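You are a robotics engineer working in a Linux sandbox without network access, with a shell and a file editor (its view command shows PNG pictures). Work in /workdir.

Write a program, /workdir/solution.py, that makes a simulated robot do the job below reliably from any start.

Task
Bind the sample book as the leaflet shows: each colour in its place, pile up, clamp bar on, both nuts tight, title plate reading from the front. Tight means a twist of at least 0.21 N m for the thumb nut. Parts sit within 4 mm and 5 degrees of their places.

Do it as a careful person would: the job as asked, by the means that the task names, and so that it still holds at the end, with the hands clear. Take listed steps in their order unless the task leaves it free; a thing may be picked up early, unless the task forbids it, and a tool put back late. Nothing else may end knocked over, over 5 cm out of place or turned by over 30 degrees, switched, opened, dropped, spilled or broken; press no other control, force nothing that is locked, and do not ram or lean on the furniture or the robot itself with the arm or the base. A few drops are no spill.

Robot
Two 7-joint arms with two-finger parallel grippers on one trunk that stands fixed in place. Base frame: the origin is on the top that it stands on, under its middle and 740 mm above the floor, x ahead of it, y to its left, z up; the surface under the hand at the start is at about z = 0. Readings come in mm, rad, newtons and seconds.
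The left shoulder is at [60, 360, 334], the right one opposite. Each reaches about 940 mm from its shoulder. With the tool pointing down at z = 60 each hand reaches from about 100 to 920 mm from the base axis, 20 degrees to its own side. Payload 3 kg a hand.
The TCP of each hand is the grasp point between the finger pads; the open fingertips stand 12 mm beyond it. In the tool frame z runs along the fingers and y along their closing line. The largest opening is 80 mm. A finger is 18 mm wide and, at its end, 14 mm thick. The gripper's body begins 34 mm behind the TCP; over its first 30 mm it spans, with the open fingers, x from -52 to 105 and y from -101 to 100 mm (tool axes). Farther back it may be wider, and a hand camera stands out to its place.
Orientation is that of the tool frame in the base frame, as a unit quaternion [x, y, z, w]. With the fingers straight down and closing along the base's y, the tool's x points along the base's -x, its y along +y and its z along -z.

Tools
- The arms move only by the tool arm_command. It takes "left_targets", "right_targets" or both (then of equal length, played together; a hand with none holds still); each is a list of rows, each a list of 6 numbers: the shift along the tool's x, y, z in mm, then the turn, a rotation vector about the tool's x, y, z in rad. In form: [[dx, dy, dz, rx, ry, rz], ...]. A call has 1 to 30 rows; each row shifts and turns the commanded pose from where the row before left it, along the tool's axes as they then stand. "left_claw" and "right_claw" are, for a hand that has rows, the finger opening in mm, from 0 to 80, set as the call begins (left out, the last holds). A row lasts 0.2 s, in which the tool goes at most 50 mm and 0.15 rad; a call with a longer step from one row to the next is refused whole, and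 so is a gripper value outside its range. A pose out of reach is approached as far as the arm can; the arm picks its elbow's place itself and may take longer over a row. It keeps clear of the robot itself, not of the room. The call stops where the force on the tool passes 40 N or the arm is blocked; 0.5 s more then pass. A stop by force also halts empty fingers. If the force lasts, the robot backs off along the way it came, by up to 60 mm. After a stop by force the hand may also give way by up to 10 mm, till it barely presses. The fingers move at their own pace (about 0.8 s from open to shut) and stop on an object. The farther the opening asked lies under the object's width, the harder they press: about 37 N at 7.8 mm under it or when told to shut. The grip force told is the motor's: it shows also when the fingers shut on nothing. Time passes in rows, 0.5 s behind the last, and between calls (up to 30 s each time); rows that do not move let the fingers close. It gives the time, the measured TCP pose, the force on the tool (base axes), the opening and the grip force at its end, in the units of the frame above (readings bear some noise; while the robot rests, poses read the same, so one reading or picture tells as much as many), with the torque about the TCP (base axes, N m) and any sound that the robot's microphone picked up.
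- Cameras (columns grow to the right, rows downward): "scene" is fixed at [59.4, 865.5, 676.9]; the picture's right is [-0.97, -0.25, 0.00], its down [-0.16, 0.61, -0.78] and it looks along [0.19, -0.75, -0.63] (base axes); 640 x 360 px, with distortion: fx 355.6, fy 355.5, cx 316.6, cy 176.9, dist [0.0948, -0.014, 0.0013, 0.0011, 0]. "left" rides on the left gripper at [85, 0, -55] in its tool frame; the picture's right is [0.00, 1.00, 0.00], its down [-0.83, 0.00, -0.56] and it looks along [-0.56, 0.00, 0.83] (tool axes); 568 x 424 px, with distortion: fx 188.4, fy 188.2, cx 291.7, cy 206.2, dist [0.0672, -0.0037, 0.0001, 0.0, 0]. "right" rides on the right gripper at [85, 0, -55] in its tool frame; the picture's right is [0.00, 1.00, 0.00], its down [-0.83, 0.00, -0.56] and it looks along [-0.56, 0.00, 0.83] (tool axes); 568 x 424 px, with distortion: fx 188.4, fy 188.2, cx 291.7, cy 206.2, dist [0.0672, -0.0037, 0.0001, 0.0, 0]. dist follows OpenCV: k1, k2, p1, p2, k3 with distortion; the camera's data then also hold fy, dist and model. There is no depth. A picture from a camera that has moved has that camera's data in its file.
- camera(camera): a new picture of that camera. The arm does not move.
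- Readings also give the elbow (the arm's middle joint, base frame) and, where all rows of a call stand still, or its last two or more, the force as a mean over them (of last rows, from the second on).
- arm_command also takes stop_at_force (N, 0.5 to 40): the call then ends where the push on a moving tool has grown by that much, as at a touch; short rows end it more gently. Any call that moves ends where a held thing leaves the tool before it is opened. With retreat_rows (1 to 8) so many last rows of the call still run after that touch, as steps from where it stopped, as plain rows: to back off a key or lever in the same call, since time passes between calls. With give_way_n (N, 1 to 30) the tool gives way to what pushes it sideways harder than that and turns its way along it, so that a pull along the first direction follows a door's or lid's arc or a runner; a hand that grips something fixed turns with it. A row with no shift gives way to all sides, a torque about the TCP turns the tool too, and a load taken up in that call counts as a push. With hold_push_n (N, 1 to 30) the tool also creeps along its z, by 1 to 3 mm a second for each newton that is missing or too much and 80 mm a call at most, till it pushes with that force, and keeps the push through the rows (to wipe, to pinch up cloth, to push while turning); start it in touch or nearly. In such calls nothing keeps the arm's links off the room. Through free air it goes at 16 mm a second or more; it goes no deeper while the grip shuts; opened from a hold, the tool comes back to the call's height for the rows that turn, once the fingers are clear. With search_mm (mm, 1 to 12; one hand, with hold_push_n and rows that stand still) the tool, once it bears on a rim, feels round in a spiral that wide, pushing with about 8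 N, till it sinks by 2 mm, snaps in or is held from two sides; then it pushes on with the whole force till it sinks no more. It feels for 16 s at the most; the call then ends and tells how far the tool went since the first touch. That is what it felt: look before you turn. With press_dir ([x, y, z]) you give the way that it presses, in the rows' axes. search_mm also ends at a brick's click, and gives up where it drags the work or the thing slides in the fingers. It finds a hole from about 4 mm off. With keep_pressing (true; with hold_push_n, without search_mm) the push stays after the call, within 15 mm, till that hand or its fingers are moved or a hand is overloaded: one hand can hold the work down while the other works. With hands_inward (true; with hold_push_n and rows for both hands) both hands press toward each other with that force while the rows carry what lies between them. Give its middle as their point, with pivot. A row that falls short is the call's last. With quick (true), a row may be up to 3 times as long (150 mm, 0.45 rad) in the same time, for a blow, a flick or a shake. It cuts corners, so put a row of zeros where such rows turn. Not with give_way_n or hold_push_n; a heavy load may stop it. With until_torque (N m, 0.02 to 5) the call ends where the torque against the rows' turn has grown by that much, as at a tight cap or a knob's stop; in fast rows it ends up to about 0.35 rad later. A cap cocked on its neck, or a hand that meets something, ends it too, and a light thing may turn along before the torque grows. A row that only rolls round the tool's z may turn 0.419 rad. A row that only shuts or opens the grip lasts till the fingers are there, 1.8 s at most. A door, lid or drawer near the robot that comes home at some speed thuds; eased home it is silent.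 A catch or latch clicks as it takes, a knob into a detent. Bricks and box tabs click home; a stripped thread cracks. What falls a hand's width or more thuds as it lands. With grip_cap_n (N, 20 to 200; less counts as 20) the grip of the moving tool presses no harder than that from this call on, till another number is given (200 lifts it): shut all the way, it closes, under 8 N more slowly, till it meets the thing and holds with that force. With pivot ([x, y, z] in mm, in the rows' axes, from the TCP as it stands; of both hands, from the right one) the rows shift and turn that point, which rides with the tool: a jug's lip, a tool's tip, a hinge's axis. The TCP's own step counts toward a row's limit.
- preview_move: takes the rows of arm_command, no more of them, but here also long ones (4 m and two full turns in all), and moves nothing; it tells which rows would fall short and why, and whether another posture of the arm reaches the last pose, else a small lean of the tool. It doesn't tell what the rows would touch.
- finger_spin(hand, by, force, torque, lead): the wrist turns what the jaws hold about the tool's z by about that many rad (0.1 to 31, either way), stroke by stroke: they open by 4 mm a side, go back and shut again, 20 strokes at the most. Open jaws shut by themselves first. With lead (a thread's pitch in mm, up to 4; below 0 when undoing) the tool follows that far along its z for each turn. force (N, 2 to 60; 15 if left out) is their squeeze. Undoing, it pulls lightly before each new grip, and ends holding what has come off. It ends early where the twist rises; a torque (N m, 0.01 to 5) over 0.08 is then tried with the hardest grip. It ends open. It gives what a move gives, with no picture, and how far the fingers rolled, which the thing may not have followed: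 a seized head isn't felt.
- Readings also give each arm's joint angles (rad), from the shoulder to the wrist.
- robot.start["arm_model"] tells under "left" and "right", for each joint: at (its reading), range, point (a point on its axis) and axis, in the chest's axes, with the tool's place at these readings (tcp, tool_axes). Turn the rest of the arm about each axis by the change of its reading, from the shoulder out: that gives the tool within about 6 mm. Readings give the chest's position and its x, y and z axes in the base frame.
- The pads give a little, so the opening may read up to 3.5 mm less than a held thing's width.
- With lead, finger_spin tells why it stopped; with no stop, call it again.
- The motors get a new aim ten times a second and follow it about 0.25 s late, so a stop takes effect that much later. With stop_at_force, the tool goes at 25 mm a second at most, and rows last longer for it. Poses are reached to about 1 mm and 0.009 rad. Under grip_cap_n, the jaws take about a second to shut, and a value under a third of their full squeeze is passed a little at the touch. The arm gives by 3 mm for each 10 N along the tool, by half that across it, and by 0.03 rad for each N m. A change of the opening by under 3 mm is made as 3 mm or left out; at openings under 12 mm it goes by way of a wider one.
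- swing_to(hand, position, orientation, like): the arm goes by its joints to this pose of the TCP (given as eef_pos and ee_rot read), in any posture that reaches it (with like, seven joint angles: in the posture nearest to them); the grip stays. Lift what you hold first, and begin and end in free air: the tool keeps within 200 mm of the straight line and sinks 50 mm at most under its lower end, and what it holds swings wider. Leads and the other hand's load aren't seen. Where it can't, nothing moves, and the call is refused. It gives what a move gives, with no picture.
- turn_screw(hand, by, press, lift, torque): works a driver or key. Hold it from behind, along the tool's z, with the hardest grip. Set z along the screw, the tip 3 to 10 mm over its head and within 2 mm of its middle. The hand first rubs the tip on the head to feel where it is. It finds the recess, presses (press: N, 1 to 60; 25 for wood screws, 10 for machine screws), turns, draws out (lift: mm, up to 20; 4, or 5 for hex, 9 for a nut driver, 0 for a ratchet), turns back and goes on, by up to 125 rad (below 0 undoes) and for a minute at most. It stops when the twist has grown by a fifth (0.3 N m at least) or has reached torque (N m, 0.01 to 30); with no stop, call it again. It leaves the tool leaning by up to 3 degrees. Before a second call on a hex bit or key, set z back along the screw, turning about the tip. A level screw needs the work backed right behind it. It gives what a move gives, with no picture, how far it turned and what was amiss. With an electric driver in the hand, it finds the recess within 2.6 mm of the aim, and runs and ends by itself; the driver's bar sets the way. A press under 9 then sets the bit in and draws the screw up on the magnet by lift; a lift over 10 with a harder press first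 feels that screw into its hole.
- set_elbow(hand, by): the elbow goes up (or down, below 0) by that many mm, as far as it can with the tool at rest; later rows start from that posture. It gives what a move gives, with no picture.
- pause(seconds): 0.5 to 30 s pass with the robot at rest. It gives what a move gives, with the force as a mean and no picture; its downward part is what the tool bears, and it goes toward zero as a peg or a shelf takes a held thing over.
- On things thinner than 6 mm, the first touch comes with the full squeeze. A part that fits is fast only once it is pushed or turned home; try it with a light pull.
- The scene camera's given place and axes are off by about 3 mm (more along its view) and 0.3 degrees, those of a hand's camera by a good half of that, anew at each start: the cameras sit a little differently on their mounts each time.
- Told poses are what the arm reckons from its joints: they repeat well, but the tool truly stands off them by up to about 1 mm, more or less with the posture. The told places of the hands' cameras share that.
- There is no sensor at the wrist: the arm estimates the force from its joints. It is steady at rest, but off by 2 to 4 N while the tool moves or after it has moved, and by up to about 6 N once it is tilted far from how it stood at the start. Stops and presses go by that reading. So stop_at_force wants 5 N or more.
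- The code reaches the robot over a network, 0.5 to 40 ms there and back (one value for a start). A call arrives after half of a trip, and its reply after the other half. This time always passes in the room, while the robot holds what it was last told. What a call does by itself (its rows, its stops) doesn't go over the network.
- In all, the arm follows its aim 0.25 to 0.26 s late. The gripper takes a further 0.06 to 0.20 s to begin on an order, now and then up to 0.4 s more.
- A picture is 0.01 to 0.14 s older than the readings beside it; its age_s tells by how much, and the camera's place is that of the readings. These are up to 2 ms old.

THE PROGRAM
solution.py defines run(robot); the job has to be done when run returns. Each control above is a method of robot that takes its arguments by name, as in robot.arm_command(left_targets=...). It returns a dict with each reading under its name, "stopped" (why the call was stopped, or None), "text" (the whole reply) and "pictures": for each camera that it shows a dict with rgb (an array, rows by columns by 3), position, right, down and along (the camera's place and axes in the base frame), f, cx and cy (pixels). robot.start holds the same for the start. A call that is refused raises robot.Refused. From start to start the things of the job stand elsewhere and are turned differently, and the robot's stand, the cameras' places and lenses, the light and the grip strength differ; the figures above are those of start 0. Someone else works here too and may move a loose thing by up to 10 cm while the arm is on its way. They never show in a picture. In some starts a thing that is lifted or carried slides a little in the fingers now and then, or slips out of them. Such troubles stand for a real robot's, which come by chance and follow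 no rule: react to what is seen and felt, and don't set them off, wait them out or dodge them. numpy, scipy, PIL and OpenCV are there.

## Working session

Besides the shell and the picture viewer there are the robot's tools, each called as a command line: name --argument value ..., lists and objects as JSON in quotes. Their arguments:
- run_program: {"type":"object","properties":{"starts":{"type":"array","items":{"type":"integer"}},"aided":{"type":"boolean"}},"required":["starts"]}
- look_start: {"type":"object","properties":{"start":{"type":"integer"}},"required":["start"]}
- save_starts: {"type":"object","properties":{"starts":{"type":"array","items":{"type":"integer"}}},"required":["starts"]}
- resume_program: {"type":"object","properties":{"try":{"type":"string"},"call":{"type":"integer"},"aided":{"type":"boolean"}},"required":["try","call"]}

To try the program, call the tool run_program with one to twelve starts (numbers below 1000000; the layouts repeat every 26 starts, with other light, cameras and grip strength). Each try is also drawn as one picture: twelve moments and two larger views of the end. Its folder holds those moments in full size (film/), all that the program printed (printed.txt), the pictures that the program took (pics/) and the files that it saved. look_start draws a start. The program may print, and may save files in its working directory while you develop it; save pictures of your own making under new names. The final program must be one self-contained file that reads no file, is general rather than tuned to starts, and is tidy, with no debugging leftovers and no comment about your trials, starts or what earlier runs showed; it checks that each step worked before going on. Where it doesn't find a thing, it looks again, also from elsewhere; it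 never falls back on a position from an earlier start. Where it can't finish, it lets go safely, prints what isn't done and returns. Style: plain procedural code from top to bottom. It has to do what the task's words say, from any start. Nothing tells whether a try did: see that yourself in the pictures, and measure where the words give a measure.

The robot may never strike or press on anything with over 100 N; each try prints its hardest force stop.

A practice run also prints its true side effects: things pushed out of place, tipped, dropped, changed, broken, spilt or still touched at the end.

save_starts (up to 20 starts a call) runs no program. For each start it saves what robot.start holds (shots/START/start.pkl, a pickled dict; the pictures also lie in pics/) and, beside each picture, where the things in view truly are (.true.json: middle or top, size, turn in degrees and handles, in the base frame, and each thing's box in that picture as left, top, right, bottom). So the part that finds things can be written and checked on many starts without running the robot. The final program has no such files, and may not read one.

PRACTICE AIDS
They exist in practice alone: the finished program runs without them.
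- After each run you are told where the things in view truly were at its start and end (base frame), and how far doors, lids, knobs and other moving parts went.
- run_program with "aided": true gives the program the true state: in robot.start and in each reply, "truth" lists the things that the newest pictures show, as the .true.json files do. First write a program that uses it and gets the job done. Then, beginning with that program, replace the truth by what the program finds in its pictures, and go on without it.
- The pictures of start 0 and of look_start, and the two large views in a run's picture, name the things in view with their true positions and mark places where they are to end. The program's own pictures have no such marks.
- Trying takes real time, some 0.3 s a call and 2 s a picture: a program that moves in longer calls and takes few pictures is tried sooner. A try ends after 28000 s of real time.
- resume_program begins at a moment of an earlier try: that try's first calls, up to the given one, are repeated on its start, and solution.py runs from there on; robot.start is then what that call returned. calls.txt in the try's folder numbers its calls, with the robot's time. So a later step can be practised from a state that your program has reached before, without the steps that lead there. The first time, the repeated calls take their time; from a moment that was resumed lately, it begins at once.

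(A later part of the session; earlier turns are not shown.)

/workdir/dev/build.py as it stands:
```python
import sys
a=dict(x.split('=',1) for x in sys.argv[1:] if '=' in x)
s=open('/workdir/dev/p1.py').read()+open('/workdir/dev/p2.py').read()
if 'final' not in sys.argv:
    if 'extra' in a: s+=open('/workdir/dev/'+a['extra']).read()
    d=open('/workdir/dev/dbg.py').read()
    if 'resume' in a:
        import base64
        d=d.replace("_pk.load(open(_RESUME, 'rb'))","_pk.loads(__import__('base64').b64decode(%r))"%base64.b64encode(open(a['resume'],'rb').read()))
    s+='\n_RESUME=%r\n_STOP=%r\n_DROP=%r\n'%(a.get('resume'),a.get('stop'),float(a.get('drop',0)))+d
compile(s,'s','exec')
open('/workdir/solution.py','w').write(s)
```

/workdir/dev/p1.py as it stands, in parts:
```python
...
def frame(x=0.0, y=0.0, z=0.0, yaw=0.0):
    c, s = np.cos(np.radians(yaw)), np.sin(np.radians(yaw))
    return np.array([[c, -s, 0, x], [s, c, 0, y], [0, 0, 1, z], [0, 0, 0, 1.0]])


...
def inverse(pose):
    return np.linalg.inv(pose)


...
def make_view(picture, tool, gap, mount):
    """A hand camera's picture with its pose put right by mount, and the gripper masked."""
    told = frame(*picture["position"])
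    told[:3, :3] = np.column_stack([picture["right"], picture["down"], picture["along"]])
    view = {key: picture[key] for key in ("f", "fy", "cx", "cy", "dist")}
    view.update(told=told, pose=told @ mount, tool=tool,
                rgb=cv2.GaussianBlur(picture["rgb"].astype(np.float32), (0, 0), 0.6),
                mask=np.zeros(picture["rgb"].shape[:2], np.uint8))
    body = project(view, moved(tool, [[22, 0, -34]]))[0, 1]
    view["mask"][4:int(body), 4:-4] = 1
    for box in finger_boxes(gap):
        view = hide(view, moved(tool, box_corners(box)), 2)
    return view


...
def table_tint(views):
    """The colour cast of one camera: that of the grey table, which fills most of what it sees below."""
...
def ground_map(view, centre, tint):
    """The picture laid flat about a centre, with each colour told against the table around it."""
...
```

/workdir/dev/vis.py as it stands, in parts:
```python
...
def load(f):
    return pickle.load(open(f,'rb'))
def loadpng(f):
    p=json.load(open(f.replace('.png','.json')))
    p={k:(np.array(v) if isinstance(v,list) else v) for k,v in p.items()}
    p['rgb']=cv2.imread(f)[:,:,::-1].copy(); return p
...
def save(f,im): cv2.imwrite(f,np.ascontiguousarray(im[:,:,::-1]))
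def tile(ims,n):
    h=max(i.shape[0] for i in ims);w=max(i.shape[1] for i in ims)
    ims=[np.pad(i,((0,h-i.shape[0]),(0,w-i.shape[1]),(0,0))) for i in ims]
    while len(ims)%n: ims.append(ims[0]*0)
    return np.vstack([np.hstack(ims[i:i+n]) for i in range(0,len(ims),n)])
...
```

```bash
cd /workdir; python3 dev/build.py final; cp solution.py dev/final_038.py; wc -l solution.py; grep -c "_log\|truth" solution.py
```

```text
1565 solution.py
0
```

run_program --starts '[130,131,132,133,134,135,136,137,138,139]' --aided false

```text
start 130: the program ran to its end; ended at 1033 s after 684 calls; force stops 0; side effects: none; picture: runs/038_start130/film.png
truly, at the start (base frame, mm): grey swatch middle [432.0, -229.0, 5.0], turned 3.0 degrees; brown swatch middle [429.0, 148.0, 5.0], turned -90.0 degrees; red swatch middle [396.0, 499.0, 5.0], turned -98.0 degrees; blue swatch middle [340.0, -309.0, 5.0], turned -175.0 degrees; beige swatch middle [554.0, -339.0, 5.0], turned -152.0 degrees; orange swatch middle [467.0, 328.0, 5.0], turned -89.0 degrees; green swatch middle [148.0, -101.0, 5.0], turned -80.0 degrees; purple swatch middle [109.0, 46.0, 5.0], turned -36.0 degrees; black swatch middle [440.0, 241.0, 5.0], turned -71.0 degrees; yellow swatch middle [221.0, -203.0, 5.0], turned -34.0 degrees; clamp bar middle [348.0, 398.0, 5.0], turned -6.0 degrees; title plate middle [365.0, -505.0, 7.0], turned 125.0 degrees; thumb nut middle [304.0, 232.0, 8.0], turned 94.0 degrees; thumb nut middle [225.0, -293.0, 8.0], turned 59.0 degrees; leaflet middle [629.0, -15.0, 133.0], turned -90.0 degrees; sample board middle [340.0, -15.0, 39.0], turned -90.0 degrees
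truly, at the end (base frame, mm): grey swatch middle [361.0, 27.0, 16.0], turned -90.0 degrees; brown swatch middle [359.0, -59.0, 16.0], turned -90.0 degrees; red swatch middle [371.0, 28.0, 24.0], turned -90.0 degrees; blue swatch middle [371.0, -59.0, 24.0], turned -90.0 degrees; beige swatch middle [382.0, 28.0, 33.0], turned -90.0 degrees; orange swatch middle [381.0, -59.0, 33.0], turned -90.0 degrees; green swatch middle [392.0, 26.0, 42.0], turned -90.0 degrees; purple swatch middle [393.0, -59.0, 42.0], turned -90.0 degrees; black swatch middle [403.0, 27.0, 51.0], turned -90.0 degrees; yellow swatch middle [403.0, -59.0, 51.0], turned -90.0 degrees; clamp bar middle [427.0, -16.0, 61.0], turned -89.0 degrees; title plate middle [254.0, -16.0, 18.0], turned -90.0 degrees; thumb nut middle [428.0, -73.0, 73.0], turned -8.0 degrees; thumb nut middle [428.0, 41.0, 73.0], turned 171.0 degrees; green packet middle [220.0, 798.0, 9.0], turned -93.0 degrees; pink tin middle [310.0, 798.0, 9.0], turned -90.0 degrees
The sample book is bound.

start 131: the program ran to its end; ended at 1245 s after 756 calls; force stops 0; side effects: none; picture: runs/038_start131/film.png
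truly, at the start (base frame, mm): grey swatch middle [436.0, -66.0, 5.0], turned -88.0 degrees; brown swatch middle [395.0, 247.0, 5.0], turned -85.0 degrees; red swatch middle [423.0, 333.0, 5.0], turned -94.0 degrees; blue swatch middle [391.0, -211.0, 5.0], turned -86.0 degrees; beige swatch middle [557.0, -241.0, 5.0], turned 16.0 degrees; orange swatch middle [591.0, 460.0, 5.0], turned -47.0 degrees; green swatch middle [274.0, -78.0, 5.0], turned -112.0 degrees; yellow swatch middle [150.0, -157.0, 5.0], turned 118.0 degrees; clamp bar middle [385.0, 560.0, 5.0], turned -89.0 degrees; title plate middle [398.0, -356.0, 7.0], turned -50.0 degrees; thumb nut middle [311.0, 373.0, 8.0], turned 156.0 degrees; thumb nut middle [307.0, -309.0, 8.0], turned 15.0 degrees; leaflet middle [629.0, 85.0, 133.0], turned -90.0 degrees; sample board middle [340.0, 85.0, 39.0], turned -90.0 degrees
truly, at the end (base frame, mm): grey swatch middle [359.0, 129.0, 16.0], turned -90.0 degrees; brown swatch middle [360.0, 43.0, 16.0], turned -90.0 degrees; red swatch middle [370.0, 127.0, 25.0], turned -90.0 degrees; blue swatch middle [370.0, 42.0, 25.0], turned -90.0 degrees; beige swatch middle [382.0, 128.0, 34.0], turned -90.0 degrees; orange swatch middle [381.0, 42.0, 34.0], turned -90.0 degrees; green swatch middle [392.0, 127.0, 43.0], turned -90.0 degrees; purple swatch middle [392.0, 42.0, 43.0], turned -90.0 degrees; black swatch middle [403.0, 127.0, 52.0], turned -90.0 degrees; yellow swatch middle [403.0, 42.0, 52.0], turned -90.0 degrees; clamp bar middle [371.0, 562.0, 12.0], turned -89.0 degrees; title plate middle [398.0, -356.0, 7.0], turned -50.0 degrees; thumb nut middle [311.0, 373.0, 8.0], turned 156.0 degrees; thumb nut middle [307.0, -309.0, 8.0], turned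 15.0 degrees; green packet middle [220.0, 898.0, 9.0], turned -93.0 degrees; pink tin middle [310.0, 898.0, 9.0], turned -90.0 degrees
truly, parts that move: kit box inner wall turns from 90 (shut) to 0 (open) degrees: -0 at the start, -0 to -0 on the way, -0 at the end
Not done: clamp bar is not in; first nut is not in; second nut is not in; title plate is not in.

start 132: the program ran to its end; ended at 1201 s after 803 calls; force stops 0; side effects: none; picture: runs/038_start132/film.png
truly, at the start (base frame, mm): grey swatch middle [415.0, 18.0, 5.0], turned -97.0 degrees; brown swatch middle [419.0, 344.0, 5.0], turned -85.0 degrees; red swatch middle [425.0, 447.0, 5.0], turned -70.0 degrees; blue swatch middle [397.0, -72.0, 5.0], turned -86.0 degrees; beige swatch middle [566.0, -93.0, 5.0], turned -93.0 degrees; orange swatch middle [444.0, 574.0, 5.0], turned -138.0 degrees; green swatch middle [306.0, -169.0, 5.0], turned 126.0 degrees; purple swatch middle [201.0, 450.0, 5.0], turned 85.0 degrees; black swatch middle [113.0, 161.0, 5.0], turned -65.0 degrees; yellow swatch middle [178.0, -7.0, 5.0], turned -64.0 degrees; clamp bar middle [298.0, 702.0, 5.0], turned 170.0 degrees; title plate middle [319.0, -273.0, 7.0], turned 172.0 degrees; thumb nut middle [292.0, -51.0, 8.0], turned -77.0 degrees; leaflet middle [623.0, 175.0, 133.0], turned -90.0 degrees; sample board middle [340.0, 185.0, 39.0], turned -90.0 degrees
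truly, at the end (base frame, mm): grey swatch middle [358.0, 227.0, 16.0], turned -90.0 degrees; brown swatch middle [359.0, 141.0, 16.0], turned -90.0 degrees; red swatch middle [369.0, 228.0, 24.0], turned -90.0 degrees; blue swatch middle [370.0, 143.0, 24.0], turned -90.0 degrees; beige swatch middle [380.0, 229.0, 33.0], turned -90.0 degrees; orange swatch middle [381.0, 142.0, 33.0], turned -90.0 degrees; green swatch middle [391.0, 228.0, 42.0], turned -90.0 degrees; purple swatch middle [392.0, 142.0, 42.0], turned -90.0 degrees; black swatch middle [402.0, 229.0, 51.0], turned -90.0 degrees; yellow swatch middle [402.0, 142.0, 51.0], turned -90.0 degrees; clamp bar middle [426.0, 185.0, 61.0], turned 90.0 degrees; title plate middle [253.0, 185.0, 18.0], turned -89.0 degrees; thumb nut middle [427.0, 128.0, 73.0], turned 170.0 degrees; thumb nut middle [426.0, 242.0, 73.0], turned -166.0 degrees; green packet middle [220.0, 998.0, 9.0], turned -93.0 degrees; pink tin middle [310.0, 998.0, 9.0], turned -90.0 degrees
The sample book is bound.

start 133: the program ran to its end; ended at 1086 s after 674 calls; force stops 0; side effects: none; picture: runs/038_start133/film.png
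truly, at the start (base frame, mm): grey swatch middle [432.0, -171.0, 5.0], turned -82.0 degrees; brown swatch middle [417.0, 129.0, 5.0], turned -90.0 degrees; red swatch middle [427.0, 224.0, 5.0], turned -70.0 degrees; blue swatch middle [429.0, -356.0, 5.0], turned 4.0 degrees; beige swatch middle [202.0, -447.0, 5.0], turned -116.0 degrees; orange swatch middle [420.0, 414.0, 5.0], turned 31.0 degrees; green swatch middle [129.0, -65.0, 5.0], turned -113.0 degrees; purple swatch middle [152.0, 192.0, 5.0], turned -115.0 degrees; black swatch middle [271.0, 143.0, 5.0], turned -53.0 degrees; yellow swatch middle [250.0, -211.0, 5.0], turned 93.0 degrees; clamp bar middle [270.0, 419.0, 5.0], turned -140.0 degrees; title plate middle [372.0, -464.0, 7.0], turned 176.0 degrees; thumb nut middle [242.0, 308.0, 8.0], turned 144.0 degrees; thumb nut middle [286.0, -304.0, 8.0], turned 116.0 degrees; leaflet middle [629.0, -15.0, 133.0], turned -90.0 degrees; sample board middle [340.0, -15.0, 39.0], turned -90.0 degrees
truly, at the end (base frame, mm): grey swatch middle [359.0, 29.0, 16.0], turned -90.0 degrees; brown swatch middle [360.0, -57.0, 16.0], turned -89.0 degrees; red swatch middle [370.0, 29.0, 24.0], turned -89.0 degrees; blue swatch middle [370.0, -57.0, 24.0], turned -90.0 degrees; beige swatch middle [380.0, 29.0, 33.0], turned -89.0 degrees; orange swatch middle [381.0, -56.0, 33.0], turned -90.0 degrees; green swatch middle [391.0, 29.0, 42.0], turned -89.0 degrees; purple swatch middle [392.0, -57.0, 42.0], turned -90.0 degrees; black swatch middle [402.0, 28.0, 51.0], turned -89.0 degrees; yellow swatch middle [404.0, -57.0, 51.0], turned -90.0 degrees; clamp bar middle [427.0, -13.0, 61.0], turned 91.0 degrees; title plate middle [253.0, -15.0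, 18.0], turned -89.0 degrees; thumb nut middle [427.0, -71.0, 73.0], turned -33.0 degrees; thumb nut middle [426.0, 43.0, 73.0], turned 155.0 degrees; green packet middle [220.0, 798.0, 9.0], turned -93.0 degrees; pink tin middle [310.0, 798.0, 9.0], turned -90.0 degrees
The sample book is bound.

start 134: the program ran to its end; ended at 1129 s after 753 calls; force stops 0; side effects: none; picture: runs/038_start134/film.png
truly, at the start (base frame, mm): grey swatch middle [370.0, -178.0, 5.0], turned -82.0 degrees; brown swatch middle [415.0, 146.0, 5.0], turned -87.0 degrees; red swatch middle [510.0, 256.0, 5.0], turned -91.0 degrees; blue swatch middle [426.0, -272.0, 5.0], turned -89.0 degrees; beige swatch middle [259.0, -493.0, 5.0], turned -79.0 degrees; orange swatch middle [481.0, 391.0, 5.0], turned -167.0 degrees; green swatch middle [47.0, -184.0, 5.0], turned 69.0 degrees; purple swatch middle [368.0, 391.0, 5.0], turned -164.0 degrees; black swatch middle [163.0, 164.0, 5.0], turned 28.0 degrees; yellow swatch middle [472.0, -417.0, 5.0], turned 20.0 degrees; clamp bar middle [428.0, 490.0, 5.0], turned -179.0 degrees; title plate middle [432.0, -535.0, 7.0], turned -121.0 degrees; thumb nut middle [280.0, -270.0, 8.0], turned -21.0 degrees; leaflet middle [629.0, -15.0, 133.0], turned -90.0 degrees; sample board middle [340.0, -15.0, 39.0], turned -90.0 degrees
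truly, at the end (base frame, mm): grey swatch middle [360.0, 27.0, 16.0], turned -91.0 degrees; brown swatch middle [359.0, -59.0, 16.0], turned -91.0 degrees; red swatch middle [371.0, 28.0, 24.0], turned -91.0 degrees; blue swatch middle [370.0, -59.0, 24.0], turned -91.0 degrees; beige swatch middle [384.0, 28.0, 33.0], turned -91.0 degrees; orange swatch middle [381.0, -58.0, 33.0], turned -91.0 degrees; green swatch middle [395.0, 28.0, 42.0], turned -91.0 degrees; purple swatch middle [393.0, -58.0, 42.0], turned -91.0 degrees; black swatch middle [404.0, 27.0, 51.0], turned -91.0 degrees; yellow swatch middle [403.0, -58.0, 51.0], turned -91.0 degrees; clamp bar middle [428.0, -17.0, 61.0], turned 89.0 degrees; title plate middle [254.0, -14.0, 18.0], turned -91.0 degrees; thumb nut middle [429.0, 41.0, 73.0], turned -64.0 degrees; thumb nut middle [428.0, -73.0, 73.0], turned 37.0 degrees
truly, parts that move: kit box inner wall turns from 90 (shut) to 0 (open) degrees: -0 at the start, -0 to -0 on the way, -0 at the end; kit box right front ear turns from 90 (shut) to 0 (open) degrees: -0 at the start, -0 to -0 on the way, -0 at the end
The sample book is bound.

start 135: the program ran to its end; ended at 1181 s after 792 calls; force stops 0; side effects: none; picture: runs/038_start135/film.png
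truly, at the start (base frame, mm): grey swatch middle [381.0, -119.0, 5.0], turned -81.0 degrees; brown swatch middle [403.0, 205.0, 5.0], turned -95.0 degrees; red swatch middle [459.0, 302.0, 5.0], turned -86.0 degrees; blue swatch middle [339.0, -225.0, 5.0], turned -75.0 degrees; beige swatch middle [592.0, -255.0, 5.0], turned -107.0 degrees; orange swatch middle [376.0, 419.0, 5.0], turned -127.0 degrees; green swatch middle [214.0, -121.0, 5.0], turned -93.0 degrees; purple swatch middle [257.0, 375.0, 5.0], turned -166.0 degrees; black swatch middle [133.0, 184.0, 5.0], turned -158.0 degrees; yellow swatch middle [134.0, 14.0, 5.0], turned -46.0 degrees; clamp bar middle [380.0, 560.0, 5.0], turned -10.0 degrees; title plate middle [262.0, -374.0, 7.0], turned 179.0 degrees; thumb nut middle [337.0, 281.0, 8.0], turned 83.0 degrees; thumb nut middle [213.0, -283.0, 8.0], turned -163.0 degrees; leaflet middle [626.0, 33.0, 133.0], turned -90.0 degrees; sample board middle [340.0, 35.0, 39.0], turned -90.0 degrees
truly, at the end (base frame, mm): grey swatch middle [357.0, 77.0, 16.0], turned -90.0 degrees; brown swatch middle [358.0, -8.0, 16.0], turned -90.0 degrees; red swatch middle [368.0, 77.0, 24.0], turned -90.0 degrees; blue swatch middle [368.0, -8.0, 24.0], turned -90.0 degrees; beige swatch middle [379.0, 79.0, 33.0], turned -90.0 degrees; orange swatch middle [379.0, -8.0, 33.0], turned -90.0 degrees; green swatch middle [390.0, 77.0, 42.0], turned -90.0 degrees; purple swatch middle [390.0, -8.0, 42.0], turned -90.0 degrees; black swatch middle [401.0, 78.0, 51.0], turned -90.0 degrees; yellow swatch middle [401.0, -7.0, 51.0], turned -90.0 degrees; clamp bar middle [425.0, 34.0, 61.0], turned -90.0 degrees; title plate middle [251.0, 36.0, 18.0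], turned -90.0 degrees; thumb nut middle [425.0, -22.0, 73.0], turned -7.0 degrees; thumb nut middle [426.0, 92.0, 73.0], turned -44.0 degrees; green packet middle [220.0, 848.0, 9.0], turned -93.0 degrees; pink tin middle [310.0, 848.0, 9.0], turned -90.0 degrees
The sample book is bound.

start 136: the program ran to its end; ended at 1089 s after 736 calls; force stops 0; side effects: none; picture: runs/038_start136/film.png
truly, at the start (base frame, mm): grey swatch middle [431.0, -79.0, 5.0], turned -86.0 degrees; brown swatch middle [398.0, 240.0, 5.0], turned -92.0 degrees; red swatch middle [450.0, 366.0, 5.0], turned -109.0 degrees; blue swatch middle [387.0, -176.0, 5.0], turned -105.0 degrees; beige swatch middle [610.0, -245.0, 5.0], turned -71.0 degrees; orange swatch middle [624.0, 476.0, 5.0], turned -105.0 degrees; green swatch middle [86.0, -183.0, 5.0], turned -86.0 degrees; purple swatch middle [135.0, 234.0, 5.0], turned -176.0 degrees; black swatch middle [130.0, 33.0, 5.0], turned 5.0 degrees; yellow swatch middle [237.0, -91.0, 5.0], turned -15.0 degrees; clamp bar middle [342.0, 514.0, 5.0], turned -1.0 degrees; title plate middle [352.0, -404.0, 7.0], turned -78.0 degrees; thumb nut middle [337.0, 415.0, 8.0], turned 148.0 degrees; thumb nut middle [361.0, -279.0, 8.0], turned 18.0 degrees; leaflet middle [629.0, 85.0, 133.0], turned -90.0 degrees; sample board middle [340.0, 85.0, 39.0], turned -90.0 degrees
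truly, at the end (base frame, mm): grey swatch middle [362.0, 126.0, 16.0], turned -90.0 degrees; brown swatch middle [363.0, 41.0, 16.0], turned -90.0 degrees; red swatch middle [373.0, 126.0, 24.0], turned -90.0 degrees; blue swatch middle [373.0, 40.0, 24.0], turned -90.0 degrees; beige swatch middle [384.0, 126.0, 33.0], turned -90.0 degrees; orange swatch middle [385.0, 40.0, 33.0], turned -90.0 degrees; green swatch middle [396.0, 126.0, 42.0], turned -90.0 degrees; purple swatch middle [396.0, 41.0, 42.0], turned -90.0 degrees; black swatch middle [406.0, 126.0, 51.0], turned -89.0 degrees; yellow swatch middle [407.0, 41.0, 51.0], turned -90.0 degrees; clamp bar middle [430.0, 83.0, 61.0], turned -90.0 degrees; title plate middle [256.0, 84.0, 18.0], turned -90.0 degrees; thumb nut middle [431.0, 27.0, 73.0], turned 95.0 degrees; thumb nut middle [430.0, 141.0, 73.0], turned -31.0 degrees; green packet middle [220.0, 898.0, 9.0], turned -93.0 degrees; pink tin middle [310.0, 898.0, 9.0], turned -90.0 degrees
The sample book is bound.

start 137: the program ran to its end; ended at 1117 s after 757 calls; force stops 0; side effects: none; picture: runs/038_start137/film.png
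truly, at the start (base frame, mm): grey swatch middle [385.0, -210.0, 5.0], turned -106.0 degrees; brown swatch middle [416.0, 141.0, 5.0], turned -79.0 degrees; red swatch middle [470.0, 278.0, 5.0], turned -115.0 degrees; blue swatch middle [392.0, -322.0, 5.0], turned -83.0 degrees; beige swatch middle [627.0, -410.0, 5.0], turned -87.0 degrees; orange swatch middle [371.0, 503.0, 5.0], turned 104.0 degrees; green swatch middle [186.0, -223.0, 5.0], turned 123.0 degrees; purple swatch middle [92.0, 160.0, 5.0], turned 25.0 degrees; black swatch middle [135.0, 14.0, 5.0], turned 18.0 degrees; yellow swatch middle [171.0, -99.0, 5.0], turned -179.0 degrees; clamp bar middle [335.0, 427.0, 5.0], turned 0.0 degrees; title plate middle [404.0, -530.0, 7.0], turned -2.0 degrees; thumb nut middle [353.0, 343.0, 8.0], turned 85.0 degrees; thumb nut middle [307.0, -440.0, 8.0], turned -108.0 degrees; leaflet middle [629.0, -15.0, 133.0], turned -90.0 degrees; sample board middle [340.0, -15.0, 39.0], turned -90.0 degrees
truly, at the end (base frame, mm): grey swatch middle [359.0, 27.0, 16.0], turned -90.0 degrees; brown swatch middle [358.0, -60.0, 16.0], turned -90.0 degrees; red swatch middle [369.0, 26.0, 24.0], turned -90.0 degrees; blue swatch middle [369.0, -60.0, 24.0], turned -90.0 degrees; beige swatch middle [380.0, 26.0, 33.0], turned -90.0 degrees; orange swatch middle [381.0, -59.0, 33.0], turned -90.0 degrees; green swatch middle [391.0, 26.0, 42.0], turned -90.0 degrees; purple swatch middle [392.0, -60.0, 42.0], turned -90.0 degrees; black swatch middle [402.0, 26.0, 51.0], turned -90.0 degrees; yellow swatch middle [403.0, -60.0, 51.0], turned -90.0 degrees; clamp bar middle [426.0, -17.0, 61.0], turned -90.0 degrees; title plate middle [253.0, -15.0, 18.0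], turned -90.0 degrees; thumb nut middle [427.0, 41.0, 73.0], turned -10.0 degrees; thumb nut middle [426.0, -73.0, 73.0], turned -125.0 degrees; pink tin middle [310.0, 798.0, 9.0], turned -90.0 degrees
The sample book is bound.

start 138: the program ran to its end; ended at 1054 s after 675 calls; force stops 0; side effects: none; picture: runs/038_start138/film.png
truly, at the start (base frame, mm): grey swatch middle [414.0, 23.0, 5.0], turned -87.0 degrees; brown swatch middle [350.0, 342.0, 5.0], turned -96.0 degrees; red swatch middle [441.0, 428.0, 5.0], turned -89.0 degrees; blue swatch middle [342.0, -65.0, 5.0], turned 93.0 degrees; beige swatch middle [475.0, -218.0, 5.0], turned -7.0 degrees; orange swatch middle [536.0, 580.0, 5.0], turned 1.0 degrees; green swatch middle [165.0, -132.0, 5.0], turned 6.0 degrees; purple swatch middle [242.0, 496.0, 5.0], turned 12.0 degrees; black swatch middle [79.0, 231.0, 5.0], turned -153.0 degrees; yellow swatch middle [142.0, 62.0, 5.0], turned 77.0 degrees; clamp bar middle [333.0, 555.0, 5.0], turned -93.0 degrees; title plate middle [375.0, -324.0, 7.0], turned 7.0 degrees; thumb nut middle [243.0, 677.0, 8.0], turned 130.0 degrees; thumb nut middle [278.0, -247.0, 8.0], turned 164.0 degrees; leaflet middle [629.0, 185.0, 133.0], turned -90.0 degrees; sample board middle [340.0, 185.0, 39.0], turned -90.0 degrees
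truly, at the end (base frame, mm): grey swatch middle [356.0, 232.0, 16.0], turned -90.0 degrees; brown swatch middle [356.0, 146.0, 16.0], turned -90.0 degrees; red swatch middle [367.0, 232.0, 24.0], turned -90.0 degrees; blue swatch middle [367.0, 146.0, 24.0], turned -90.0 degrees; beige swatch middle [378.0, 232.0, 33.0], turned -90.0 degrees; orange swatch middle [378.0, 145.0, 33.0], turned -90.0 degrees; green swatch middle [389.0, 231.0, 42.0], turned -90.0 degrees; purple swatch middle [390.0, 146.0, 42.0], turned -90.0 degrees; black swatch middle [400.0, 231.0, 51.0], turned -90.0 degrees; yellow swatch middle [400.0, 145.0, 51.0], turned -90.0 degrees; clamp bar middle [425.0, 188.0, 61.0], turned 90.0 degrees; title plate middle [250.0, 188.0, 18.0], turned -90.0 degrees; thumb nut middle [425.0, 131.0, 73.0], turned 38.0 degrees; thumb nut middle [425.0, 245.0, 73.0], turned -144.0 degrees; green packet middle [220.0, 998.0, 9.0], turned -93.0 degrees; pink tin middle [310.0, 998.0, 9.0], turned -90.0 degrees
truly, parts that move: kit box inner wall turns from 90 (shut) to 0 (open) degrees: -0 at the start, -0 to -0 on the way, -0 at the end
The sample book is bound.

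start 139: the program ran to its end; ended at 1163 s after 767 calls; force stops 0; side effects: none; picture: runs/038_start139/film.png
truly, at the start (base frame, mm): grey swatch middle [430.0, -87.0, 5.0], turned -87.0 degrees; brown swatch middle [404.0, 248.0, 5.0], turned -100.0 degrees; red swatch middle [438.0, 342.0, 5.0], turned -85.0 degrees; blue swatch middle [424.0, -170.0, 5.0], turned -92.0 degrees; beige swatch middle [563.0, -321.0, 5.0], turned 5.0 degrees; orange swatch middle [469.0, 461.0, 5.0], turned -62.0 degrees; green swatch middle [179.0, -224.0, 5.0], turned 60.0 degrees; purple swatch middle [198.0, 341.0, 5.0], turned -23.0 degrees; black swatch middle [293.0, 477.0, 5.0], turned 117.0 degrees; yellow swatch middle [287.0, -125.0, 5.0], turned -177.0 degrees; clamp bar middle [274.0, 582.0, 5.0], turned 172.0 degrees; title plate middle [304.0, -346.0, 7.0], turned -68.0 degrees; thumb nut middle [276.0, 305.0, 8.0], turned -172.0 degrees; thumb nut middle [385.0, -235.0, 8.0], turned 0.0 degrees; leaflet middle [629.0, 85.0, 133.0], turned -90.0 degrees; sample board middle [340.0, 85.0, 39.0], turned -90.0 degrees
truly, at the end (base frame, mm): grey swatch middle [359.0, 129.0, 16.0], turned -89.0 degrees; brown swatch middle [360.0, 43.0, 16.0], turned -90.0 degrees; red swatch middle [370.0, 129.0, 24.0], turned -89.0 degrees; blue swatch middle [370.0, 44.0, 24.0], turned -90.0 degrees; beige swatch middle [381.0, 128.0, 33.0], turned -89.0 degrees; orange swatch middle [382.0, 43.0, 33.0], turned -89.0 degrees; green swatch middle [392.0, 129.0, 42.0], turned -89.0 degrees; purple swatch middle [392.0, 43.0, 42.0], turned -89.0 degrees; black swatch middle [403.0, 130.0, 51.0], turned -89.0 degrees; yellow swatch middle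 [403.0, 43.0, 51.0], turned -89.0 degrees; clamp bar middle [427.0, 86.0, 61.0], turned 90.0 degrees; title plate middle [253.0, 85.0, 18.0], turned -90.0 degrees; thumb nut middle [428.0, 144.0, 73.0], turned 162.0 degrees; thumb nut middle [428.0, 30.0, 73.0], turned -48.0 degrees; green packet middle [220.0, 898.0, 9.0], turned -93.0 degrees; pink tin middle [310.0, 898.0, 9.0], turned -90.0 degrees
The sample book is bound.
```

View /workdir/runs/038_start131/film.png

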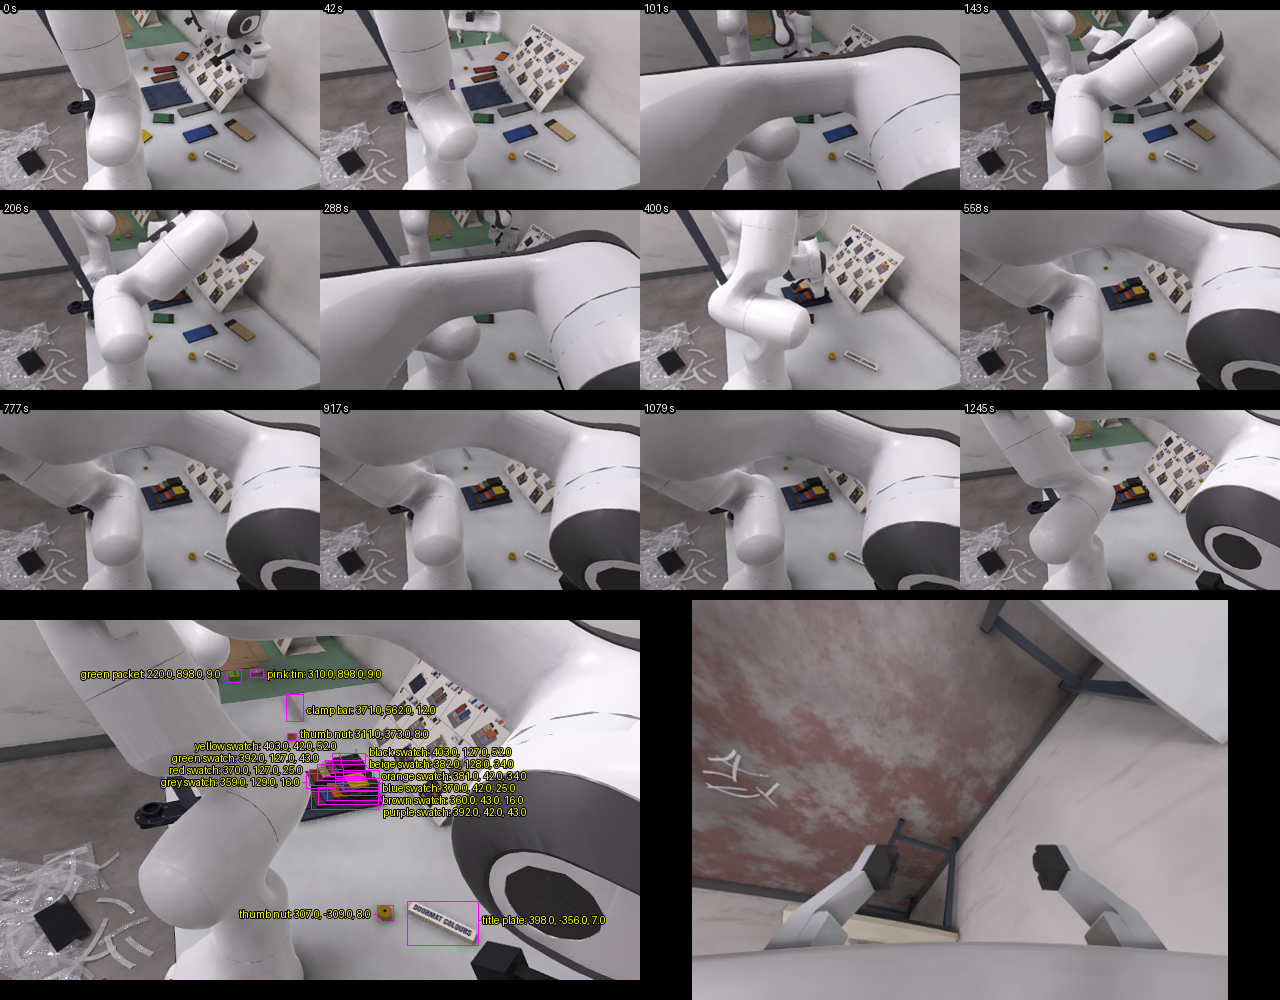

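```bash
cd /workdir/runs/038_start131; ls; ls pics | tail -50; wc -l calls.txt; cat truth.json | python3 -c "
import json,sys
t=json.load(sys.stdin)
print(t.keys() if isinstance(t,dict) else len(t))
print(t.get('clamp bar'))"
```

```text
calls.txt
film
film.png
pics
printed.txt
solution.py
725_left.json
725_left.png
729_left.json
729_left.png
733_left.json
733_left.png
737_left.json
737_left.png
740_left.json
740_left.png
743_left.json
743_left.png
746_left.json
746_left.png
751_right.json
751_right.png
754_right.json
754_right.png
757_right.json
757_right.png
760_right.json
760_right.png
763_right.json
763_right.png
768_left.json
768_left.png
771_left.json
771_left.png
774_left.json
774_left.png
777_left.json
777_left.png
780_left.json
780_left.png
783_left.json
783_left.png
789_right.json
789_right.png
792_right.json
792_right.png
795_right.json
795_right.png
798_right.json
798_right.png
801_right.json
801_right.png
804_right.json
804_right.png
810_left.json
810_left.png
756 calls.txtcat: truth.json: No such file or directory
Traceback (most recent call last):
  File "<string>", line 3, in <module>
    t=json.load(sys.stdin)
json.decoder.JSONDecodeError: Expecting value: line 1 column 1 (char 0)
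```

```bash
cd /workdir/runs/038_start131; sed -n 395,470p calls.txt | cut -c1-170; ls pics | grep png | tr '\n' ' '
```

```text
395 602.2 s preview_move
396 608.8 s arm_command
397 609.7 s arm_command
398 609.8 s camera
399 611.9 s preview_move
400 615.4 s arm_command
401 615.4 s camera
402 617.5 s preview_move
403 619.6 s arm_command
404 619.7 s camera
405 621.6 s preview_move
406 623.9 s arm_command
407 623.9 s camera
408 626.2 s preview_move
409 629.4 s arm_command
410 629.4 s camera
411 630.1 s preview_move
412 635.3 s arm_command
413 635.3 s camera
414 637.4 s preview_move
415 644.0 s arm_command
416 644.9 s arm_command
417 645.0 s camera
418 646.9 s preview_move
419 651.8 s arm_command
420 651.9 s camera
421 654.2 s preview_move
422 656.3 s arm_command
423 657.5 s arm_command
424 659.9 s arm_command
425 660.7 s arm_command
426 662.4 s arm_command
427 663.5 s arm_command
428 664.7 s arm_command
429 666.2 s arm_command
430 667.4 s arm_command
431 667.4 s camera
432 668.4 s preview_move
433 670.8 s arm_command
434 670.8 s camera
435 673.3 s preview_move
436 676.7 s arm_command
437 676.7 s camera
438 679.1 s preview_move
439 684.2 s arm_command
440 684.3 s camera
441 686.6 s preview_move
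442 693.1 s arm_command
443 694.1 s arm_command
444 694.1 s camera
445 696.5 s preview_move
446 701.4 s arm_command
447 701.5 s camera
448 703.7 s preview_move
449 705.8 s arm_command
450 705.9 s camera
451 707.8 s arm_command
452 710.2 s arm_command
453 711.0 s arm_command
454 712.8 s arm_command
455 713.9 s arm_command
456 715.1 s arm_command
457 716.6 s arm_command
458 717.8 s arm_command
459 717.8 s camera
460 719.6 s preview_move
461 721.9 s arm_command
462 722.0 s camera
463 724.0 s preview_move
464 727.3 s arm_command
465 727.4 s camera
466 728.2 s preview_move
467 733.4 s arm_command
468 733.4 s camera
469 736.0 s preview_move
470 742.5 s arm_command
000_left.png 000_right.png 000_scene.png 015_left.png 018_left.png 022_left.png 025_left.png 028_left.png 034_right.png 037_right.png 041_right.png 044_right.png 047_right.png 051_right.png 055_right.png 058_right.png 067_left.png 070_left.png 074_left.png 079_left.png 092_left.png 100_right.png 111_right.png 123_right.png 126_right.png 139_right.png 161_right.png 164_right.png 175_right.png 190_right.png 196_left.png 207_left.png 221_left.png 225_left.png 235_left.png 247_left.png 253_right.png 266_right.png 278_right.png 281_right.png 292_right.png 303_right.png 306_right.png 315_right.png 329_right.png 336_left.png 348_left.png 359_left.png 365_right.png 375_right.png 387_right.png 393_left.png 405_left.png 408_left.png 412_left.png 415_left.png 418_left.png 421_left.png 424_left.png 427_left.png 430_left.png 434_left.png 437_left.png 441_left.png 444_left.png 447_left.png 451_left.png 454_left.png 457_left.png 461_left.png 464_left.png 476_left.png 479_left.png 482_left.png 485_left.png 490_left.png 493_left.png 496_left.png 505_left.png 508_left.png 511_left.png 515_left.png 519_left.png 522_left.png 525_left.png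 528_left.png 532_left.png 537_left.png 540_left.png 543_left.png 546_left.png 549_left.png 554_right.png 557_right.png 560_right.png 563_right.png 566_right.png 571_left.png 575_left.png 578_left.png 581_left.png 584_left.png 587_left.png 592_right.png 595_right.png 598_right.png 601_right.png 604_right.png 607_right.png 613_left.png 616_left.png 619_left.png 623_left.png 626_left.png 632_right.png 637_left.png 653_right.png 659_left.png 662_left.png 665_left.png 669_left.png 672_left.png 675_left.png 678_left.png 681_left.png 685_left.png 688_left.png 692_left.png 695_left.png 700_right.png 705_left.png 709_left.png 712_left.png 716_left.png 719_left.png 722_left.png 725_left.png 729_left.png 733_left.png 737_left.png 740_left.png 743_left.png 746_left.png 751_right.png 754_right.png 757_right.png 760_right.png 763_right.png 768_left.png 771_left.png 774_left.png 777_left.png 780_left.png 783_left.png 789_right.png 792_right.png 795_right.png 798_right.png 801_right.png 804_right.png 810_left.png 
```

```bash
cd /workdir/dev; cat > sheet.py <<'E'
import sys,glob,cv2,vis
run=sys.argv[1]; ims=[]
for n in sys.argv[2:]:
    f=glob.glob('../runs/%s/pics/%03d_*.png'%(run,int(n)))[0]
    im=cv2.imread(f)[:,:,::-1].copy(); cv2.putText(im,n,(5,20),0,0.7,(255,255,0),2); ims.append(im)
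vis.save('a.png',vis.tile(ims,3))
E
python3 sheet.py 038_start131 387 393 405 408 412 415 418 421 424; sed -n 355,395p ../runs/038_start131/calls.txt | tr '\n' ';'
```

```text
355 537.7 s arm_command;356 539.5 s arm_command;357 540.6 s arm_command;358 542.3 s arm_command;359 543.7 s arm_command;360 545.2 s arm_command;361 546.0 s arm_command;362 546.0 s preview_move;363 548.6 s arm_command;364 548.6 s camera;365 550.7 s preview_move;366 553.1 s arm_command;367 553.1 s camera;368 555.6 s preview_move;369 558.3 s arm_command;370 558.4 s camera;371 560.2 s preview_move;372 562.9 s arm_command;373 562.9 s camera;374 565.0 s preview_move;375 567.6 s arm_command;376 567.6 s camera;377 569.6 s preview_move;378 572.4 s arm_command;379 572.4 s camera;380 574.7 s preview_move;381 577.4 s arm_command;382 577.4 s camera;383 579.5 s preview_move;384 582.2 s arm_command;385 582.3 s camera;386 584.7 s preview_move;387 587.5 s arm_command;388 587.5 s camera;389 589.6 s preview_move;390 592.8 s arm_command;391 592.8 s camera;392 594.8 s preview_move;393 599.9 s arm_command;394 600.0 s camera;395 602.2 s preview_move;
```

View /workdir/dev/a.png

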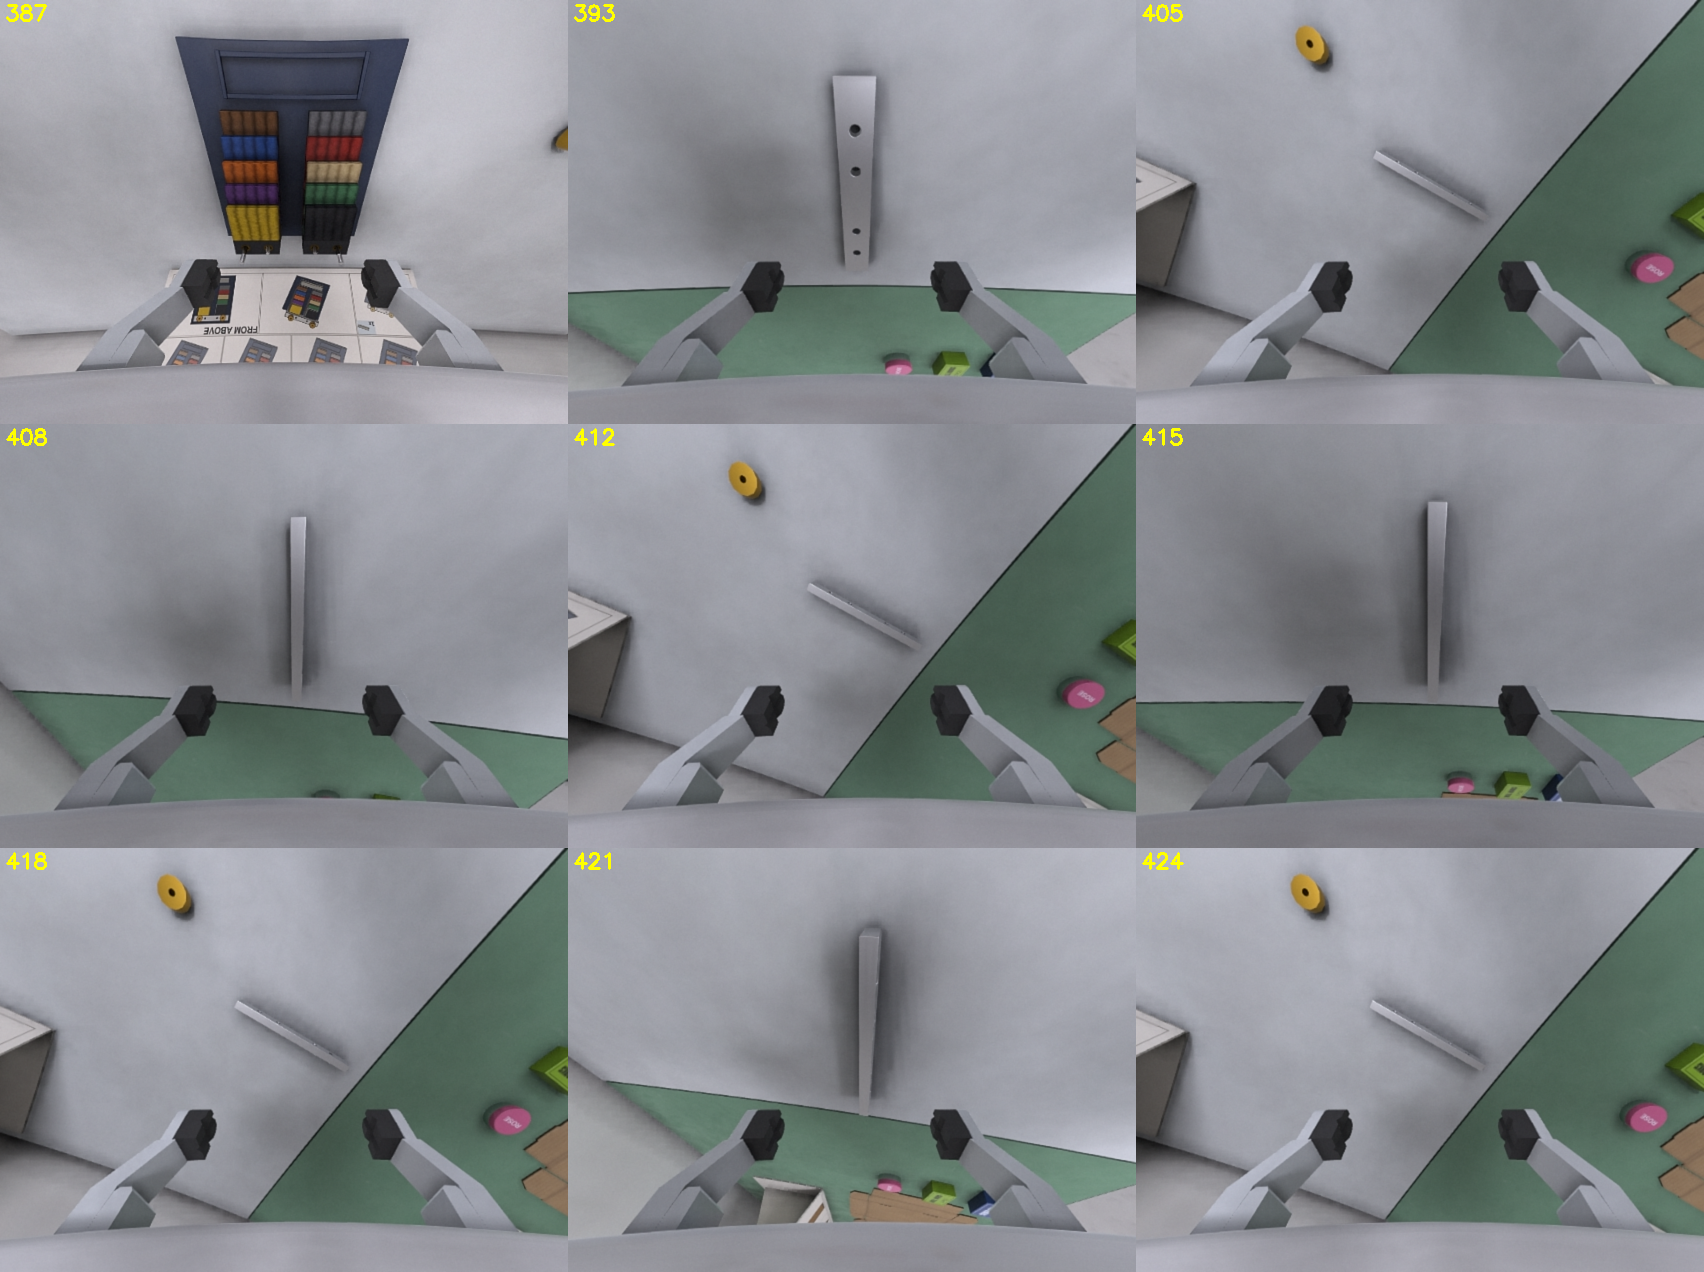

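```bash
cd /workdir/dev; cat seen.py | head -60; cat t1.py | head -30
```

```text
from held import *
import multiprocessing as mp
def cs(pattern):
    out=[]
    for run in sorted(glob.glob('../runs/'+pattern)):
        L=open(run+'/log.txt').read().split('\n')
        for i,l in enumerate(L):
            m=re.match(r' *see (\w+ swatch) True',l); p=re.match(r' *pic (\d+)',L[i-1])
            if m and p and L[i-2].strip().startswith('reach_for') and not ('82' in run and 'green' in l): out.append((run.split('/')[-1],int(p.group(1)),m.group(1)))
    return out
def one(c):
    run,n,name=c; v,d=lv(run,n); t=truth_of(d,name)
    if t is None or t['centre'][2]>7: return
    r=spot(d['job'],d['hand'],v,[name],np.array(t['centre'][:2],float))
    if not r or r[0][0]<=1.55:
        r0=r; r=sorted(r+spot_askew(d['job'],d['hand'],v,name,np.array(t['centre'][:2],float)),key=lambda f:-f[0])
        c=c+(round(r0[0][0],2) if r0 else None, np.round((r0[0][2][:3,3]-t['centre'])@r0[0][2][:3,:3],1)[:2] if r0 else None)
    if not r: return c,None
    p=r[0][2]; return c,np.round((p[:3,3]-t['centre'])@p[:3,:3],1)[:2],r[0][0],moved(inverse(p),v['pose'][:3,3])
if __name__=='__main__':
    with mp.Pool(2) as P: R=[r for r in P.map(one,cs('03[01]_*')) if r]
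    pickle.dump(R,open(sys.argv[1],'wb'))
    E=np.array([r[1] for r in R if r[1] is not None]); print(len(R),len(E),E.mean(0),E.std(0),np.mean([r[2] for r in R if r[1] is not None]),min(r[2] for r in R if r[1] is not None))
    for r in R:
        if r[1] is None or abs(r[1][0])>2.2: print(r[0],r[1],np.round(r[3]) if r[1] is not None else '')
import sys,time
from p1 import *
import vis
def tool_of(r,h):
    T=frame(*r[h+'_eef_pos']);T[:3,:3]=Rotation.from_quat(r[h+'_ee_rot']).as_matrix();return T
def getview(f,h,mount=np.eye(4)):
    d=vis.load(f);return make_view(d['pic'],tool_of(d['r'],h),d['r'][h+'_finger_gap'],mount)
def show(v):
    im=vis.gam(v['rgb'].astype(np.uint8),.8);im[v['mask']==0]=im[v['mask']==0]*[1,.6,.6];return im
def tpose(t): return frame(*t['centre'][:2],0,t['yaw']+(90 if 'swatch' in t['name'] or 'board' in t['name'] else 0))
if __name__=='__main__':
    ims=[show(getview(vis.rundir(s)+f,h)) for s,f,h in [(26,'s_left2.pkl','left'),(27,'s_right3.pkl','right'),(28,'c_left0.pkl','left'),(29,'s_right4.pkl','right')]]
    ims+=[show(getview('../runs/011_start1/%s.pkl'%n,'left')) for n in('a','b')]
    vis.save('a.png',vis.tile(ims,3))
```

```bash
cd /workdir/dev; cat > lie1.py <<'E'
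import glob,sys
from p1 import *
import vis
CAM=frame(85,0,-55); CAM[:3,:3]=np.column_stack([[0,1,0],[-0.829,0,-0.559],[-0.559,0,0.829]])
def pv(run,n,gap=80):
    f=glob.glob('../runs/%s/pics/%03d_*.png'%(run,n))[0]
    p=vis.loadpng(f)
    told=frame(*p['position']); told[:3,:3]=np.column_stack([p['right'],p['down'],p['along']])
    return make_view(p,told@inverse(CAM),gap,np.eye(4)), f.split('_')[-1][:-4]
if __name__=='__main__':
    run='038_start131'
    tint=table_tint([pv(run,n)[0] for n in (15,18,22,25,28)])
    ims=[]
    for n in (405,415,444,447,571,575,578,613,616,619,768,771):
        v,h=pv(run,n)
        g=ground_map(v,(371,562),tint)
        im=np.clip(g['light']*250+160,0,255)*g['seen']
        im=np.repeat(im[...,None],3,2).astype(np.uint8)[100:300,100:300]
        im=cv2.resize(im,None,fx=2,fy=2); cv2.putText(im,'%d %s'%(n,np.round(g['eye'])),(3,15),0,0.5,(255,255,0)); ims.append(im)
    vis.save('a.png',vis.tile(ims,4))
E
python3 lie1.py
```

```text
(no output)
```

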